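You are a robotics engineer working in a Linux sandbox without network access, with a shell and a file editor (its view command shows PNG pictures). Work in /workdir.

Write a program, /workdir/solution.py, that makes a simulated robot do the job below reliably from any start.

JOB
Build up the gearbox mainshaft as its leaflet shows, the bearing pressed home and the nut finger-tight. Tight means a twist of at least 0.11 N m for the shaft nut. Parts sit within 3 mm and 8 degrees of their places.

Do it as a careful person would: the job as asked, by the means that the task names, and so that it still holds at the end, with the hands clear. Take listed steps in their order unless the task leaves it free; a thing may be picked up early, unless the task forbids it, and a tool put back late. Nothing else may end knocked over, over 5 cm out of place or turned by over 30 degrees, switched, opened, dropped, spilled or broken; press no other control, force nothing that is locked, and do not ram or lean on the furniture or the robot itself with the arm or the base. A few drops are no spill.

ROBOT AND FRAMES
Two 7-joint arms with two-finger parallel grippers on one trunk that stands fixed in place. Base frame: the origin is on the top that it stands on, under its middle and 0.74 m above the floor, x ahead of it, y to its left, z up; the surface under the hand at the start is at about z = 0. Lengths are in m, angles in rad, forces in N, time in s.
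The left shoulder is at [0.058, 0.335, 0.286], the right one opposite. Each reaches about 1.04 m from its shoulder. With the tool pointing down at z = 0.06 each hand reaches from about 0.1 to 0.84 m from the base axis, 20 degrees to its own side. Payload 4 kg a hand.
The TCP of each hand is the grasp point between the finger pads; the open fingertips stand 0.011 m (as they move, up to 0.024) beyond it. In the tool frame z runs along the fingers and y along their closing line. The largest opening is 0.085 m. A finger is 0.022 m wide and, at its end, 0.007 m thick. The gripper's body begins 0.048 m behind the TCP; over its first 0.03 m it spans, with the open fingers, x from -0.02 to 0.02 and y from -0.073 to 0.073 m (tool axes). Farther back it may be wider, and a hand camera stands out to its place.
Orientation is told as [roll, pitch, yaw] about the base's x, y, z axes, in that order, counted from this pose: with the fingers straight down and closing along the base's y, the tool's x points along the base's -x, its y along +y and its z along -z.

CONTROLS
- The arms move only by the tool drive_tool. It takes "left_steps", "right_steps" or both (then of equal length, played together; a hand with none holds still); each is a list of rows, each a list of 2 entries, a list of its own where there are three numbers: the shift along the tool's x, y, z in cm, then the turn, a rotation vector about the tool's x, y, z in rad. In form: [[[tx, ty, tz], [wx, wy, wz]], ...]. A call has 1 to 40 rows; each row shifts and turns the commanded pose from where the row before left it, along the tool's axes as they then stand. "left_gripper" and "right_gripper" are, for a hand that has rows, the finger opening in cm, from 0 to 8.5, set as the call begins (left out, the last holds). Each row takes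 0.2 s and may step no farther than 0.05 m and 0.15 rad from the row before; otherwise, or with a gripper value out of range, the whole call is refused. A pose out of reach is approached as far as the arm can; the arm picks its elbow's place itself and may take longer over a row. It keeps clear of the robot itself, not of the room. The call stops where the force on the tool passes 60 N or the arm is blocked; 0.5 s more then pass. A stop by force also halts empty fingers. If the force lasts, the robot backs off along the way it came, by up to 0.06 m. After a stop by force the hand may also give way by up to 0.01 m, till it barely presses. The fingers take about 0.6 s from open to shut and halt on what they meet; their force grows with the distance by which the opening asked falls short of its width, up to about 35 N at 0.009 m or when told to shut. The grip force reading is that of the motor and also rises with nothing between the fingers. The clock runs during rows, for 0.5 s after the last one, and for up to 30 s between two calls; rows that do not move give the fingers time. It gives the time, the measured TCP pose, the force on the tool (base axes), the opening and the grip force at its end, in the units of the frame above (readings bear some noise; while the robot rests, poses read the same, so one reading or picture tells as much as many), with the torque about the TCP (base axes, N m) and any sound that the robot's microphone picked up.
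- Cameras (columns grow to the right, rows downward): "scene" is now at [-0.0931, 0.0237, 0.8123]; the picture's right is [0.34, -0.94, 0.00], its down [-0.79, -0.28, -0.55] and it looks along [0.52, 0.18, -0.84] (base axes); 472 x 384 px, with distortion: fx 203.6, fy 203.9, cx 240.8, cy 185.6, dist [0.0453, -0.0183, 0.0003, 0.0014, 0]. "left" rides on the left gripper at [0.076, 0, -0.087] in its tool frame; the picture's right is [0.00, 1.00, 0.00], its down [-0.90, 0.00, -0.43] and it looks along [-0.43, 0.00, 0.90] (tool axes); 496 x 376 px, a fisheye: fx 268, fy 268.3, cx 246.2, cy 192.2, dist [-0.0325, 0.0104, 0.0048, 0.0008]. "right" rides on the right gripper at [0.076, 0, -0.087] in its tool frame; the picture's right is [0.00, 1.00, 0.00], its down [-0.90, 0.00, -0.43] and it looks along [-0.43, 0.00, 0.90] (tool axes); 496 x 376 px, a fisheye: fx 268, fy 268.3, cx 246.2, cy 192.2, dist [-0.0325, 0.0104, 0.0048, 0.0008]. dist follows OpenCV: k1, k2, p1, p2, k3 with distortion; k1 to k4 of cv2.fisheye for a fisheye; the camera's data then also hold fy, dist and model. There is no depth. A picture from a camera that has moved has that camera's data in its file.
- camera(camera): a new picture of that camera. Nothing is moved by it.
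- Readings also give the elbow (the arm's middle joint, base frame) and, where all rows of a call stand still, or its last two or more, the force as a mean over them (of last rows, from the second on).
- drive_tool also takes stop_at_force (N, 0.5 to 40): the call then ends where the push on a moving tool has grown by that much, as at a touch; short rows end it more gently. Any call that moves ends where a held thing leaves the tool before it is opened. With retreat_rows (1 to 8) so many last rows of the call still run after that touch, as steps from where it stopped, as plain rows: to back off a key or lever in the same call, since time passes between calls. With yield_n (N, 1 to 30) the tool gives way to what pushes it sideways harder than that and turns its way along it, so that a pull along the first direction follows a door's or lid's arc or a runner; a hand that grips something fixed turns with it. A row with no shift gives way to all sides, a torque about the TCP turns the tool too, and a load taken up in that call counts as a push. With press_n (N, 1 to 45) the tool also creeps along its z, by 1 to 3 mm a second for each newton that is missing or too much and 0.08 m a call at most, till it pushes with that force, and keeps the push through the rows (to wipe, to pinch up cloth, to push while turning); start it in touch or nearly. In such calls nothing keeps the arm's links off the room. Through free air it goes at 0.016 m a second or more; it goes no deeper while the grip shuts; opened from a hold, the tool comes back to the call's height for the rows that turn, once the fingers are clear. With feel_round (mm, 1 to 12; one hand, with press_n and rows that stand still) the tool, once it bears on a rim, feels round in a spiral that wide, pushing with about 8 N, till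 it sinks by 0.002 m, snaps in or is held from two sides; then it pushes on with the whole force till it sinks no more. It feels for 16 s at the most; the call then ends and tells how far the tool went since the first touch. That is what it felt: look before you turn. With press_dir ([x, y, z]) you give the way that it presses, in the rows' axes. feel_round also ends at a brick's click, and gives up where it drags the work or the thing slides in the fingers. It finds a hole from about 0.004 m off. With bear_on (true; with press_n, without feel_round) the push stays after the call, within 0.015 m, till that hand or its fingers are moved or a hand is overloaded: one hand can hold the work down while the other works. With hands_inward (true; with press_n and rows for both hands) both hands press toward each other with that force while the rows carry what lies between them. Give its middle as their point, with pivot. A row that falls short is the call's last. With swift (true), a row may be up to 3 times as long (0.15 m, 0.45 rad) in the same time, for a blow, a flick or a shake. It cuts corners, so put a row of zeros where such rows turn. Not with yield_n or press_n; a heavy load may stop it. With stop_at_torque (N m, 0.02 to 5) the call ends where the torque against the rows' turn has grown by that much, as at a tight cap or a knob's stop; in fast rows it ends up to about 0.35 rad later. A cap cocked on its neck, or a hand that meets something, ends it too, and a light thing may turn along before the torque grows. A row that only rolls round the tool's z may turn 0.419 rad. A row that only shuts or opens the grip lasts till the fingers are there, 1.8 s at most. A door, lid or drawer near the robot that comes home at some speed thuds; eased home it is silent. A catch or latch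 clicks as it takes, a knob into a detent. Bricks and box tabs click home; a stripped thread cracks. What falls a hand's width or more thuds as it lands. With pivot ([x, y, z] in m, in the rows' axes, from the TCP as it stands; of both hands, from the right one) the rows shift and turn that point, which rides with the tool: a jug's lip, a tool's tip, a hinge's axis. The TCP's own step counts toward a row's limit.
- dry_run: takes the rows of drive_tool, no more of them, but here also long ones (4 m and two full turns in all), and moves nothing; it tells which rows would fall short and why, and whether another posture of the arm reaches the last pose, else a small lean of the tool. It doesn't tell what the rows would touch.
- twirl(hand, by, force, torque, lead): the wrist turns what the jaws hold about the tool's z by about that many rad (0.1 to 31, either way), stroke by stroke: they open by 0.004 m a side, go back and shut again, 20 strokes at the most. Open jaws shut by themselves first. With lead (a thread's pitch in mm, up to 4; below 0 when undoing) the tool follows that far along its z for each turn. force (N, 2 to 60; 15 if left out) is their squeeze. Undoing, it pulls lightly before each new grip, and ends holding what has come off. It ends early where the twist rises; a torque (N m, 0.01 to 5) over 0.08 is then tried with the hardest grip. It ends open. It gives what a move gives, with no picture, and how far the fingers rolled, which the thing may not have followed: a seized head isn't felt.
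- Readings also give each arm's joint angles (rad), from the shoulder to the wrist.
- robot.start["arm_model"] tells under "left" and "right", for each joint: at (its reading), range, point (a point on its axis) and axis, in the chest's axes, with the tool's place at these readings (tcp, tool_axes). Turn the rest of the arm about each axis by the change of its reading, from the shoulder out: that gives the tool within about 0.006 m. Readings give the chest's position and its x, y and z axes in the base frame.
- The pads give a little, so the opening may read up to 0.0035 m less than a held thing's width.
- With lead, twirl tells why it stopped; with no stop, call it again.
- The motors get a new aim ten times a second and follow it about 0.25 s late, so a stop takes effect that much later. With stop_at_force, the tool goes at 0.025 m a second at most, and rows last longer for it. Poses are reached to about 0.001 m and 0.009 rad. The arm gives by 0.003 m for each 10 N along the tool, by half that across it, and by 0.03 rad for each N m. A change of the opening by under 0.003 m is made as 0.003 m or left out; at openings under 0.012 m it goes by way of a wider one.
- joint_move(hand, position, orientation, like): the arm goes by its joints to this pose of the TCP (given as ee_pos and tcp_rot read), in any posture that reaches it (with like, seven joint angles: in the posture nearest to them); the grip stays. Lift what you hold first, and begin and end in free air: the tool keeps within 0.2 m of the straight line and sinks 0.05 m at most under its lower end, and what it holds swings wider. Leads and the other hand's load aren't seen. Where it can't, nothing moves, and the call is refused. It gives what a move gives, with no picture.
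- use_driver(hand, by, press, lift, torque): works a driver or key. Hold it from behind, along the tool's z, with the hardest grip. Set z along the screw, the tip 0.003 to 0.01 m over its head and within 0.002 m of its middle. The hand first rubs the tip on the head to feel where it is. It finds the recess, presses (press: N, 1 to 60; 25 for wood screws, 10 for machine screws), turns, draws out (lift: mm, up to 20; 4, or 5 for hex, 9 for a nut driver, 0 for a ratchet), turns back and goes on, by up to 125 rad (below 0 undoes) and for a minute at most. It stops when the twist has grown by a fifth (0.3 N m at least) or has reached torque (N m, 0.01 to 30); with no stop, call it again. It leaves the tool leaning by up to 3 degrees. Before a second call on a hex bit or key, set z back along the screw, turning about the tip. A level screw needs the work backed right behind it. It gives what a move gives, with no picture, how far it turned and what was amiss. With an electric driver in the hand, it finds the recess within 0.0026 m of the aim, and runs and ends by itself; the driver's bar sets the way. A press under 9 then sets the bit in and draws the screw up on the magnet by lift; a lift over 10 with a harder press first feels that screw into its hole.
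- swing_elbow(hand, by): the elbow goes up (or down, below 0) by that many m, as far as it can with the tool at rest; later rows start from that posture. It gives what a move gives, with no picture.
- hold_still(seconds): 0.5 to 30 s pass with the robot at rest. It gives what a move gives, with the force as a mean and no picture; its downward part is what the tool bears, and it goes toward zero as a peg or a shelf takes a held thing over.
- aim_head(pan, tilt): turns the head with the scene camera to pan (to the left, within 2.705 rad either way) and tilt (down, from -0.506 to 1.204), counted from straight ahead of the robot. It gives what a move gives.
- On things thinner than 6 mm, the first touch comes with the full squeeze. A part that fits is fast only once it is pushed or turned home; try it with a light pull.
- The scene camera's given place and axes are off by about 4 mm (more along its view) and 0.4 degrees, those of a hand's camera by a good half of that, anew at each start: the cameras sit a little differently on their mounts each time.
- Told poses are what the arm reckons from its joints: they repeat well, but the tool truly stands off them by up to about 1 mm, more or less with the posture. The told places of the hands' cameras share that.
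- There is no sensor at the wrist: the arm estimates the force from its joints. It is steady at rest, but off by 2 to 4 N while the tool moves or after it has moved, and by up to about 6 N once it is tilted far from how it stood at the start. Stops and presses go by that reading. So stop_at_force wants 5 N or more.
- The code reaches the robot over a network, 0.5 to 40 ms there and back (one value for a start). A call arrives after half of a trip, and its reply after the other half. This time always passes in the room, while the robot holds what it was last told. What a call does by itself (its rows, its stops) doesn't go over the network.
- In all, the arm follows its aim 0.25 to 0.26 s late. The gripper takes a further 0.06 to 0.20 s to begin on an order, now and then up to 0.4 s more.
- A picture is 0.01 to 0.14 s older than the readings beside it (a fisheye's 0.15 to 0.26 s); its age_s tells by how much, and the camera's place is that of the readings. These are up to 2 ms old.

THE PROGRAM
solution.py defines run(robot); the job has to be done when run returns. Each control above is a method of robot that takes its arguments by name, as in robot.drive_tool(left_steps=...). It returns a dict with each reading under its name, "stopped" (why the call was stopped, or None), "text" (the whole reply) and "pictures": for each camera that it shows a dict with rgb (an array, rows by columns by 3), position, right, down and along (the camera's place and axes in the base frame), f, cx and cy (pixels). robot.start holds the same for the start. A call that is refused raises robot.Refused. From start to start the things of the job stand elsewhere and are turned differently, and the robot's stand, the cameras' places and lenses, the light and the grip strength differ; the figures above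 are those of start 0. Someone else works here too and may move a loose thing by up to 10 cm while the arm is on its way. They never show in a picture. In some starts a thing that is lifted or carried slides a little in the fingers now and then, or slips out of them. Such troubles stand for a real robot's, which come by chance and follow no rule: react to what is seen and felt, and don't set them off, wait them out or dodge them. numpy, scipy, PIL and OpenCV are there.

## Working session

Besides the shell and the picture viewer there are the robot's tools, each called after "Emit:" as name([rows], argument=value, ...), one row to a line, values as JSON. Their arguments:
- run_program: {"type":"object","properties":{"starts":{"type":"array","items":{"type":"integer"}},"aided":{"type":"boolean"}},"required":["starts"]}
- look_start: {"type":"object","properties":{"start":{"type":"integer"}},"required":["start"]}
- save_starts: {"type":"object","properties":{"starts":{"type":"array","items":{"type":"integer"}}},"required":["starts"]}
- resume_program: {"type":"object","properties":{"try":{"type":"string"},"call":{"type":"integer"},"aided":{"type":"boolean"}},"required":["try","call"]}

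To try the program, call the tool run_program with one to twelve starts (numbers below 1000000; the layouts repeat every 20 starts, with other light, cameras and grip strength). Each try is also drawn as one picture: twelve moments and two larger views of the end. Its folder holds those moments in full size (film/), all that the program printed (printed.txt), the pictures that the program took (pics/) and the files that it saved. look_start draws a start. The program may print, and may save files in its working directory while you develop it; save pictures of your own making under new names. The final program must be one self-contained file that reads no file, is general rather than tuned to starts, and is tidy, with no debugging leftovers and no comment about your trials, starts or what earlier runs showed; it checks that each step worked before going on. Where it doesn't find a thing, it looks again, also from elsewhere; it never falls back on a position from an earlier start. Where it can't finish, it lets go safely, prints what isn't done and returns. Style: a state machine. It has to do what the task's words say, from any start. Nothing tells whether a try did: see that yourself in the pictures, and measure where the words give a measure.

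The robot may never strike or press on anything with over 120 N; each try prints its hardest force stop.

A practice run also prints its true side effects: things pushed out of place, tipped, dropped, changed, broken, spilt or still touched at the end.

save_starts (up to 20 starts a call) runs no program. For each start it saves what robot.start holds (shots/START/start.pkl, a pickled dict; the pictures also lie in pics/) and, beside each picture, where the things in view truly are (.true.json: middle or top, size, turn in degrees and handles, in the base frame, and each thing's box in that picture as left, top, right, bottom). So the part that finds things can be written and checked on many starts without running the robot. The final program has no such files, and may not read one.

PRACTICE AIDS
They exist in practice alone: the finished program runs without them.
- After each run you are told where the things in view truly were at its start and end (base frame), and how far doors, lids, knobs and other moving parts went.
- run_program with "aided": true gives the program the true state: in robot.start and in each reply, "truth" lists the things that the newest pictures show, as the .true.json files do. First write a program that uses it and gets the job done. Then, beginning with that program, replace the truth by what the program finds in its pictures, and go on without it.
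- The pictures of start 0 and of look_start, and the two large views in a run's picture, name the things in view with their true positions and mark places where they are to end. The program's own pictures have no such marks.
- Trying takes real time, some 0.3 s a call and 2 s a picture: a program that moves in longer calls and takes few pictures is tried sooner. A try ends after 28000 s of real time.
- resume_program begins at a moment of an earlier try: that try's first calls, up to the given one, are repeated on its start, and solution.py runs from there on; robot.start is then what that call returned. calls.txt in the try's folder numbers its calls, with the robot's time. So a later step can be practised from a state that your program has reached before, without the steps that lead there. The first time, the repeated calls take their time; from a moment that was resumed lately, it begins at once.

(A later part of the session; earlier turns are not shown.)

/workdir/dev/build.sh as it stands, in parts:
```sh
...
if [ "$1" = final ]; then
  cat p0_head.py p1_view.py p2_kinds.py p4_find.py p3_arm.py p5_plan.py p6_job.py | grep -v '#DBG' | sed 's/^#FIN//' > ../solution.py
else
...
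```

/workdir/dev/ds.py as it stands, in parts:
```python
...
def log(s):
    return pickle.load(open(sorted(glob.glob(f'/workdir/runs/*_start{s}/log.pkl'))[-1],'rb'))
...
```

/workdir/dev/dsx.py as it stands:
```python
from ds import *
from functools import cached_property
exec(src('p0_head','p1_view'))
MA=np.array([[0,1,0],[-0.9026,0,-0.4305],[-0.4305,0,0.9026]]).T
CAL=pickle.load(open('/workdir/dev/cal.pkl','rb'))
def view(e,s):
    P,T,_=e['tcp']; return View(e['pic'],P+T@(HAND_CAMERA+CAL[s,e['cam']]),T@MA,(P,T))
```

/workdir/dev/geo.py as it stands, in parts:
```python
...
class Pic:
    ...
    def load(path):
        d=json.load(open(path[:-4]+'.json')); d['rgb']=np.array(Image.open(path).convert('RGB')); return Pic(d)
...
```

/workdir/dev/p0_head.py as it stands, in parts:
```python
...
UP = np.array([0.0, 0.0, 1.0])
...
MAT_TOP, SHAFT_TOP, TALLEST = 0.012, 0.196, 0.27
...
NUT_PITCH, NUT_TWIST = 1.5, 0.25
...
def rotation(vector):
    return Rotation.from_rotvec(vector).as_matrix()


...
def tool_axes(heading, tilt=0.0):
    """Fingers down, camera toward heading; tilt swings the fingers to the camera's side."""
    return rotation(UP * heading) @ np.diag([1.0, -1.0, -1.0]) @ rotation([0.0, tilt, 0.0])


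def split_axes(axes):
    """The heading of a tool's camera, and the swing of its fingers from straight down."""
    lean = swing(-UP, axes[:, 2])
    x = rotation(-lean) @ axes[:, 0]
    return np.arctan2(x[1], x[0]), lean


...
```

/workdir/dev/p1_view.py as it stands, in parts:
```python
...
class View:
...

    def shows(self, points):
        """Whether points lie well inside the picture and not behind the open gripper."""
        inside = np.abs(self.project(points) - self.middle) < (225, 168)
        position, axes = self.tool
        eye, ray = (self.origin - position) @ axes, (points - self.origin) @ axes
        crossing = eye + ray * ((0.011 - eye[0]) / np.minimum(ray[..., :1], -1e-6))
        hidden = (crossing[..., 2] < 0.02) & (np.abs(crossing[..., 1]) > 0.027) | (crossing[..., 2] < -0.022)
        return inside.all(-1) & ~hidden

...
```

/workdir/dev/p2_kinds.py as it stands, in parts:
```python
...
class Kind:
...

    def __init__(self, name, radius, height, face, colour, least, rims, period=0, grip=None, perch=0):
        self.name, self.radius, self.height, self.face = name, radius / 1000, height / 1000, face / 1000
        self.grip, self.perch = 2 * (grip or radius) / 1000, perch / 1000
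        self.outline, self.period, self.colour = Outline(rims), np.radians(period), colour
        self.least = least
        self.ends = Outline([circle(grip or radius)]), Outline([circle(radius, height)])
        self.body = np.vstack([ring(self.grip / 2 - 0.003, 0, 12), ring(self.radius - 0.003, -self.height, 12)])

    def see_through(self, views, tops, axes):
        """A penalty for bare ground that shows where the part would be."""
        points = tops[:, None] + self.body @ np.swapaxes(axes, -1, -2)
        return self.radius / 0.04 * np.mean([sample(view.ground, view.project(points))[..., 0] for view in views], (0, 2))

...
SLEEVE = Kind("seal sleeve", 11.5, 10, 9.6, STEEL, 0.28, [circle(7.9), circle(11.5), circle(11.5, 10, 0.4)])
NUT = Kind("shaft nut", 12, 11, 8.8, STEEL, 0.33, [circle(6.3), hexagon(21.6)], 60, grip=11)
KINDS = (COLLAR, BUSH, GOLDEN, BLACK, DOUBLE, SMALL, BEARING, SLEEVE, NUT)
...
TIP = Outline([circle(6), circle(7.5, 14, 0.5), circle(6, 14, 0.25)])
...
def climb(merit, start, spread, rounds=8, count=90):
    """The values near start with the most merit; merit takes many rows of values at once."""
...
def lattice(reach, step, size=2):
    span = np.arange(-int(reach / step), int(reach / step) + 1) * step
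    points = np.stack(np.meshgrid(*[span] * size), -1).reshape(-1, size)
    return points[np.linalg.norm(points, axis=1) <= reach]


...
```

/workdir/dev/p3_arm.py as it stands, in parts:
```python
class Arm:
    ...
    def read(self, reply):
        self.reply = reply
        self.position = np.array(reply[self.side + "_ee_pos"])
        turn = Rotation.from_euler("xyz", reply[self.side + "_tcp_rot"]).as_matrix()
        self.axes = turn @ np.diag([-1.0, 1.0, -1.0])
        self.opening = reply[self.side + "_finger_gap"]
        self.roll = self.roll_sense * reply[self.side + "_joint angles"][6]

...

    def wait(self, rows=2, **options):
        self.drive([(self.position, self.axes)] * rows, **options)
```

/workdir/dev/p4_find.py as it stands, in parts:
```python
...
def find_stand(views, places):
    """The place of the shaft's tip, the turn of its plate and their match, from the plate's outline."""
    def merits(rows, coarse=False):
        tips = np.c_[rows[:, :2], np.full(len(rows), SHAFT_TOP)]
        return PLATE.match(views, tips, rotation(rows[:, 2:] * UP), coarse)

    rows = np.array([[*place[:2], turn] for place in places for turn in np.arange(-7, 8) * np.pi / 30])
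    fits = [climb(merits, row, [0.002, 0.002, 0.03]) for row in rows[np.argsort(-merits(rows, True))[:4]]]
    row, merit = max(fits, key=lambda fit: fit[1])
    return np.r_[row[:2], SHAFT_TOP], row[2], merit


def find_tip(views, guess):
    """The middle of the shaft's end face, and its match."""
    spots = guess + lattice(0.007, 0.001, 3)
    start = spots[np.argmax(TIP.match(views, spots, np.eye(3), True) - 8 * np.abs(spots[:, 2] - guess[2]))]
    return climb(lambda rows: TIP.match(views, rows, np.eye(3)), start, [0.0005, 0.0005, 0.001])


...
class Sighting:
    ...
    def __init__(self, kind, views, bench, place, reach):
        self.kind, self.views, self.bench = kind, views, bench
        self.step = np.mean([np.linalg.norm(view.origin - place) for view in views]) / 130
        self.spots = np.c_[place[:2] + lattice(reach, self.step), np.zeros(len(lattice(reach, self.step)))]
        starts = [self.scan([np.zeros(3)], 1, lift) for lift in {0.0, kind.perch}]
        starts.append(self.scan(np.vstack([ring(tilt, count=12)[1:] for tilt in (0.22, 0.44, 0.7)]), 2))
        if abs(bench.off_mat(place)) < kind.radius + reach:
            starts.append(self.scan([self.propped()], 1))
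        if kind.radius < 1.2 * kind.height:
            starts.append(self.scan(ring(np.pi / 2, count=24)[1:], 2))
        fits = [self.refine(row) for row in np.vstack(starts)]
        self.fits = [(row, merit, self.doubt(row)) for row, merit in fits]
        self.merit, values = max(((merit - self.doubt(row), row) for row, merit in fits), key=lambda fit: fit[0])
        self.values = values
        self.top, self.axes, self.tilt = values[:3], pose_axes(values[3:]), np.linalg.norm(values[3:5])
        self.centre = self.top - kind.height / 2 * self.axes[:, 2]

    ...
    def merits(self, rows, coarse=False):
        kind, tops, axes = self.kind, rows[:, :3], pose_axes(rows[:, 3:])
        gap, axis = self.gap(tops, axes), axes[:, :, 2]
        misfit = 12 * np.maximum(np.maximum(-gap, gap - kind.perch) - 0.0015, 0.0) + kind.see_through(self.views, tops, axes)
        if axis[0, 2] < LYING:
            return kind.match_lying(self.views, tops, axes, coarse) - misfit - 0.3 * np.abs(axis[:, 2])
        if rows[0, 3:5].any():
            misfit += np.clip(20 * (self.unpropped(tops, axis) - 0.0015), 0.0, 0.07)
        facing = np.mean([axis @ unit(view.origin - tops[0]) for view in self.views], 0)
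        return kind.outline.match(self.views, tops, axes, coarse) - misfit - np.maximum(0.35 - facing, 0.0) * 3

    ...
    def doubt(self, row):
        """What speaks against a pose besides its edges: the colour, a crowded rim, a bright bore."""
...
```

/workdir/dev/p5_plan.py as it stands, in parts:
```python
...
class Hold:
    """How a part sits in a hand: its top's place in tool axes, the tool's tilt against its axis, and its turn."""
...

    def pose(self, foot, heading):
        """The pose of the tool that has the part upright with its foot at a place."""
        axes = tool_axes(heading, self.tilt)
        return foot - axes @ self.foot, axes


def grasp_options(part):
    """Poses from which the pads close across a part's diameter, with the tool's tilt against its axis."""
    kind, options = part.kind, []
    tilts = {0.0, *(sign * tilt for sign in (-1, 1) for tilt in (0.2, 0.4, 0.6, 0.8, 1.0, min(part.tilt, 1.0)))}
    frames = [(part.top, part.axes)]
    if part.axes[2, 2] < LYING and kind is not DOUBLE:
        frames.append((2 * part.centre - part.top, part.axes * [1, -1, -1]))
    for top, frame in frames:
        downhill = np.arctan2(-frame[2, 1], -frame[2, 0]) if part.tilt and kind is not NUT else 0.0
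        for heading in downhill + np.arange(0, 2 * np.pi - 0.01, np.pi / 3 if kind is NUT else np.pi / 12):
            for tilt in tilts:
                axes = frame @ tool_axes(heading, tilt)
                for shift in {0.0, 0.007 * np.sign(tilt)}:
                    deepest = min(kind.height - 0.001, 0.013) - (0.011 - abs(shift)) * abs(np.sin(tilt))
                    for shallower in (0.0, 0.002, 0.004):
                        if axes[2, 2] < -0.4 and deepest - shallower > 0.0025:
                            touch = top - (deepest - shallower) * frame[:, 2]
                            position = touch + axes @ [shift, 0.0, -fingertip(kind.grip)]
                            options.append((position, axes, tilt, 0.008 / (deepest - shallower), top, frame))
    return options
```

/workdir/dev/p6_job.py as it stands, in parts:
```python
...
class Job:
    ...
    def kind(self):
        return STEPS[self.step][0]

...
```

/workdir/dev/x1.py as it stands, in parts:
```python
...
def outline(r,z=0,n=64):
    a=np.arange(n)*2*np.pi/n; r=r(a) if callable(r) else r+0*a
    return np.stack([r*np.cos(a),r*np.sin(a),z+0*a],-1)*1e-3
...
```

```bash
cd /workdir/dev; python3 - <<'E'
from dsx import *
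L=log(2)
for i in range(39,52):
    e=L[i]; P,T,o=e['tcp']; h,l=split_axes(T); print(i,e['state'],e['cam'],P,round(h,2),l.round(2),o)
E
sed -n 150,215p ../runs/017_start2/debug.txt | cut -c1-150
```

```text
39 inspect right [ 0.4353 -0.2201  0.0659] 0.27 [ 0.  0. -0.] 0.0851
40 approach right [ 0.4991 -0.2009  0.0887] 0.0 [ 0.  -0.2  0. ] 0.0393
41 approach right [ 0.4863 -0.2102  0.0823] 0.26 [ 0.1  -0.39  0.  ] 0.0393
42 approach right [ 0.4864 -0.2093  0.0838] 0.26 [ 0.1  -0.39  0.  ] 0.0393
43 inspect right [ 0.4358 -0.2021  0.0697] -0.0 [ 0. -0.  0.] 0.0851
44 approach right [ 0.5007 -0.2026  0.0883] -0.0 [-0.  -0.2  0. ] 0.0389
45 approach right [ 0.4852 -0.2099  0.0821] 0.26 [ 0.1  -0.38  0.  ] 0.0389
46 approach right [ 0.4874 -0.2095  0.0841] 0.26 [ 0.1  -0.39  0.  ] 0.0389
47 inspect right [ 0.437  -0.2214  0.0677] 0.26 [ 0. -0.  0.] 0.0851
48 approach right [ 0.486  -0.2081  0.0828] 0.26 [ 0.1  -0.39  0.  ] 0.0393
49 approach right [ 0.4853 -0.2093  0.0842] 0.26 [ 0.11 -0.39  0.  ] 0.0393
50 approach right [ 0.5011 -0.2023  0.0902] 0.0 [ 0.  -0.2  0. ] 0.0393
51 inspect right [ 0.4382 -0.2229  0.0662] 0.26 [-0.  0.  0.] 0.0848
     grasp right [ 0.508 -0.203  0.028] heading 0.26 tilt 0.4 lean 0.4 cost 4.5
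     look merit 0.54 [ 0.511 -0.202  0.008] tilt 0 err [0.2 1.5 0.2] true tilt 0
[6 bronze bush] approach t=402 real=302 pic=52
     grasp right [ 0.513 -0.202  0.03 ] heading 0.0 tilt 0.2 lean 0.2 cost 4.5
     hover merit 0.51 [ 0.51  -0.202  0.006] tilt 0 err [-0.5  1.4 -1.8] true tilt 0
     grasp right [ 0.508 -0.202  0.027] heading 0.26 tilt 0.4 lean 0.4 cost 4.5
     hover merit 0.48 [ 0.511 -0.203  0.009] tilt 0 err [-0.4  0.3  1. ] true tilt 0
     grasp right [ 0.513 -0.203  0.031] heading 0.0 tilt 0.2 lean 0.2 cost 4.4
     hover merit 0.51 [ 0.51  -0.202  0.007] tilt 0 err [-0.6  1.5 -1.3] true tilt 0
[6 bronze bush] inspect t=424 real=317 pic=55
     grasp right [ 0.508 -0.202  0.027] heading 0.26 tilt 0.4 lean 0.4 cost 4.5
     look merit 0.55 [ 0.511 -0.201  0.007] tilt 0 err [ 0.2  1.8 -1.4] true tilt 0
[6 bronze bush] approach t=434 real=324 pic=56
     grasp right [ 0.508 -0.202  0.027] heading 0.26 tilt 0.4 lean 0.4 cost 4.6
     hover merit 0.46 [ 0.51  -0.202  0.006] tilt 0 err [-0.5  0.8 -1.9] true tilt 0
     grasp right [ 0.508 -0.203  0.027] heading 0.26 tilt 0.4 lean 0.4 cost 4.6
     hover merit 0.45 [ 0.51  -0.203  0.008] tilt 0 err [-1.2  0.1 -0.1] true tilt 0
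     grasp right [ 0.507 -0.204  0.029] heading 0.26 tilt 0.4 lean 0.4 cost 4.6
     hover merit 0.48 [ 0.511 -0.202  0.008] tilt 0 err [-0.4  1.2 -0.2] true tilt 0
[6 bronze bush] inspect t=465 real=346 pic=59
     grasp right [ 0.508 -0.203  0.029] heading 0.26 tilt 0.4 lean 0.4 cost 4.6
     look merit 0.55 [ 0.511 -0.202  0.008] tilt 0 err [0.4 1.4 0.2] true tilt 0
[6 bronze bush] approach t=475 real=352 pic=60
     grasp right [ 0.514 -0.202  0.03 ] heading 0.0 tilt 0.2 lean 0.2 cost 4.5
     hover merit 0.5 [ 0.511 -0.202  0.009] tilt 0 err [0.2 1.4 1. ] true tilt 0
     grasp right [ 0.513 -0.202  0.031] heading 0.0 tilt 0.2 lean 0.2 cost 4.3
[6 bronze bush] take t=486 real=359 pic=61
     closed 0.026 off [ 0.254 -0.181 -0.371] hold [-5.1 -0.  13.5] 0.199
[6 bronze bush] set_down t=495 real=363 pic=61
     set down [ 0.388 -0.208  0.012]
[6 bronze bush] inspect t=504 real=368 pic=61
     grasp right [ 0.388 -0.208  0.038] heading 0.0 tilt 0.0 lean 0.0 cost 1.2
     look merit 0.58 [ 0.387 -0.208  0.02 ] tilt 0 err [-0.5  1.2 -0.2] true tilt 0
[6 bronze bush] approach t=507 real=372 pic=62
     grasp right [ 0.387 -0.208  0.038] heading 0.0 tilt 0.0 lean 0.0 cost 1.2
     hover merit 0.6 [ 0.388 -0.207  0.019] tilt 0 err [-0.1  1.5 -1.4] true tilt 0
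     grasp right [ 0.388 -0.207  0.037] heading 0.0 tilt 0.0 lean 0.0 cost 1.2
[6 bronze bush] take t=510 real=375 pic=63
     closed 0.026 off [-0.197 -0.039 -0.028] hold [ 0.2 -0.  10.9] 0.003
[6 bronze bush] aim t=518 real=379 pic=63
     tip [0.6 0.6 2.9] 0.47
     true in hand - believed [ 0.1  0.6 -0.5] tilt 0 turn err 25
[6 bronze bush] thread t=522 real=384 pic=65
     foot at 127.9 of 127.1 off [ 0.072 -0.23  -0.   ] [0. 0. 0.] 0.0
[6 bronze bush] release t=530 real=390 pic=65
[6 bronze bush] check t=531 real=391 pic=65
     TRUE foot 0.125 of 0.125 OK [0.365, 0.0, 0.132] 0
[7 black gear] choose t=535 real=393 pic=66
     candidates [0.47]
[7 black gear] inspect t=535 real=399 pic=66
     grasp right [ 0.384 -0.123  0.035] heading 0.65 tilt 0.0 lean 0.0 cost 1.2
     look merit 0.55 [ 0.384 -0.124  0.02 ] tilt 0 err [0.3 1.2 1. ] true tilt 0
[7 black gear] approach t=544 real=405 pic=67
     grasp right [ 0.384 -0.124  0.035] heading 0.66 tilt 0.0 lean 0.0 cost 1.2
     hover merit 0.58 [ 0.384 -0.124  0.02 ] tilt 0 err [0.2 1.4 1.1] true tilt 0
     grasp right [ 0.384 -0.124  0.035] heading 0.66 tilt 0.0 lean 0.0 cost 1.2
[7 black gear] take t=547 real=408 pic=68
     closed 0.052 off [ 0.038 -0.373 -0.524] hold [ 0.2 -0.   7. ] 0.0
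[7 black gear] aim t=556 real=412 pic=68
     tip [-1.7  0.7 -2.2] 0.47
     true in hand - believed [-0.5  0.1  0.6] tilt 0 turn err -15
[7 black gear] thread t=560 real=417 pic=70
     foot at 131.5 of 132.0 off [ 0.9 -0.3 -0. ] [0. 0. 0.] 0.0
[7 black gear] release t=567 real=422 pic=70
[7 black gear] check t=568 real=423 pic=70
     TRUE foot 0.125 of 0.125 OK [0.364, 0.0, 0.132] 0
```

```bash
cd /workdir/dev; cp -r . /tmp/dev_backup_017 2>/dev/null; rm -f /tmp/dev_backup_017/*.pkl; python3 - <<'E'
import re
def sub(f,a,b):
    s=open(f).read(); assert s.count(a)==1,(f,a,s.count(a)); open(f,'w').write(s.replace(a,b))
sub('p1_view.py','''    def shows(self, points):''','''    def from_hand(self):
        """The same view, told in the axes of the tool."""
        view, (position, axes) = copy(self), self.tool
        view.origin, view.axes = (self.origin - position) @ axes, axes.T @ self.axes
        return view

    def shows(self, points):''')
sub('p4_find.py','''    spots = guess + lattice(0.007, 0.001, 3)
    start = spots[np.argmax(TIP.match(views, spots, np.eye(3), True) - 8 * np.abs(spots[:, 2] - guess[2]))]
    return climb(lambda rows: TIP.match(views, rows, np.eye(3)), start, [0.0005, 0.0005, 0.001])
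''','''    def merits(rows, coarse=False):
        return TIP.match(views, rows, np.eye(3), coarse) - 30 * np.abs(rows[:, 2] - SHAFT_TOP)

    spots = np.r_[guess[:2], SHAFT_TOP] + lattice(0.007, 0.001, 3)
    return climb(merits, spots[merits(spots, True).argmax()], [0.0005, 0.0005, 0.001])


def match_on_shaft(kind, view, shaft, heights):
    """How well a view shows a part on the shaft with its foot at each of the heights."""
    turns = np.arange(0, kind.period + 1e-6, 0.045)
    rows = np.array([[*(shaft[:2] + shift), turn] for shift in lattice(0.001, 0.001) for turn in turns])
    axes = rotation(rows[:, 2:] * UP)
    return np.array([kind.outline.match([view], rows * [1, 1, 0] + UP * (foot + kind.height), axes).max()
                     for foot in heights + shaft[2] - SHAFT_TOP])
''')
sub('p4_find.py','''        self.fits = [(row, merit, self.doubt(row)) for row, merit in fits]
''','''        self.fits = [(row, merit, self.doubt(row)) for row, merit in fits]  #DBG
''')
sub('p4_find.py','''misfit = 12 * np.maximum(np.maximum(-gap, gap - kind.perch) - 0.0015, 0.0) + kind.see_through(self.views, tops, axes)''',
'''afloat = np.maximum(np.maximum(-gap, gap - kind.perch) - self.step / 2, 0.0)
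        misfit = 20 * afloat + kind.see_through(self.views, tops, axes)''')
sub('p5_plan.py','''    def pose(self, foot, heading):''','''    def remeasured(self, views):
        """The hold as the hand's own pictures show it, and their match."""
        views, believed = [view.from_hand() for view in views], np.r_[self.top, self.tilt, self.turn]

        def merits(rows, coarse=False):
            axes = rotation(-rows[:, 3:4] * [0, 1, 0]) @ tool_axes(0.0) @ rotation(rows[:, 4:] * UP)
            change = np.linalg.norm((rows - believed) / (0.005, 0.004, 0.01, 0.15, 1.0), axis=1)
            return self.kind.outline.match(views, rows[:, :3], axes, coarse) - 0.15 * np.tanh(change)

        slides = believed + [[x, 0.0, z, tilt, 0.0] for x, z in lattice(0.014, 0.0015) for tilt in np.arange(-3, 4) * 0.2]
        fits = []
        for start in (believed, *slides[np.argsort(-merits(slides, True))[:3]]):
            start, _ = climb(lambda rows: merits(rows, True), start, [0.001, 0.0003, 0.001, 0.05, 0.0], 4)
            fits.append(climb(merits, start, [0.0005, 0.0003, 0.0007, 0.03, 0.06 * bool(self.kind.period)]))
        values, match = max(fits, key=lambda fit: fit[1])
        return Hold(self.kind, values[:3], *values[3:]), match

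    def pose(self, foot, heading):''')
sub('p5_plan.py','''deepest = min(kind.height - 0.001, 0.013) - (0.011''','''deepest = kind.bite - (0.011''')
sub('p2_kinds.py','''period=0, grip=None, perch=0):''','''period=0, grip=None, perch=0, bite=13):''')
sub('p2_kinds.py','''        self.least = least
''','''        self.least, self.bite = least, min(bite, height - 1) / 1000
        self.opening = 2 * self.radius + 0.013
''')
sub('p2_kinds.py','''60, grip=11)''','''60, grip=11, bite=7)''')
sub('p3_arm.py','''    def wait(self, rows=2, **options):''','''    def twirl(self, angle):
        """Turns the held nut along its thread; returns how far it turned and whether the twist stopped it."""
        self.read(self.robot.twirl(hand=self.side, by=angle, lead=NUT_PITCH * np.sign(angle), torque=NUT_TWIST))
        return self.reply["fingers rolled"], "twist" in (self.reply["stopped"] or "")

    def wait(self, rows=2, **options):''')
E
python3 - <<'E'
import pickle
L=pickle.load(open('/workdir/runs/009_start2/log.pkl','rb'))
for e in L:
    if e[0]=='twirl': print({k:v for k,v in e[1].items() if k in('fingers rolled','stopped','strokes','heard')}, [k for k in e[1]][-8:]); break
E
```

```text
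{'stopped': None, 'fingers rolled': 3.142, 'strokes': 2} ['right_elbow', 'chest position', 'chest axes', 'head pan, tilt', 'fingers rolled', 'strokes', 'truth', 'pictures']
```

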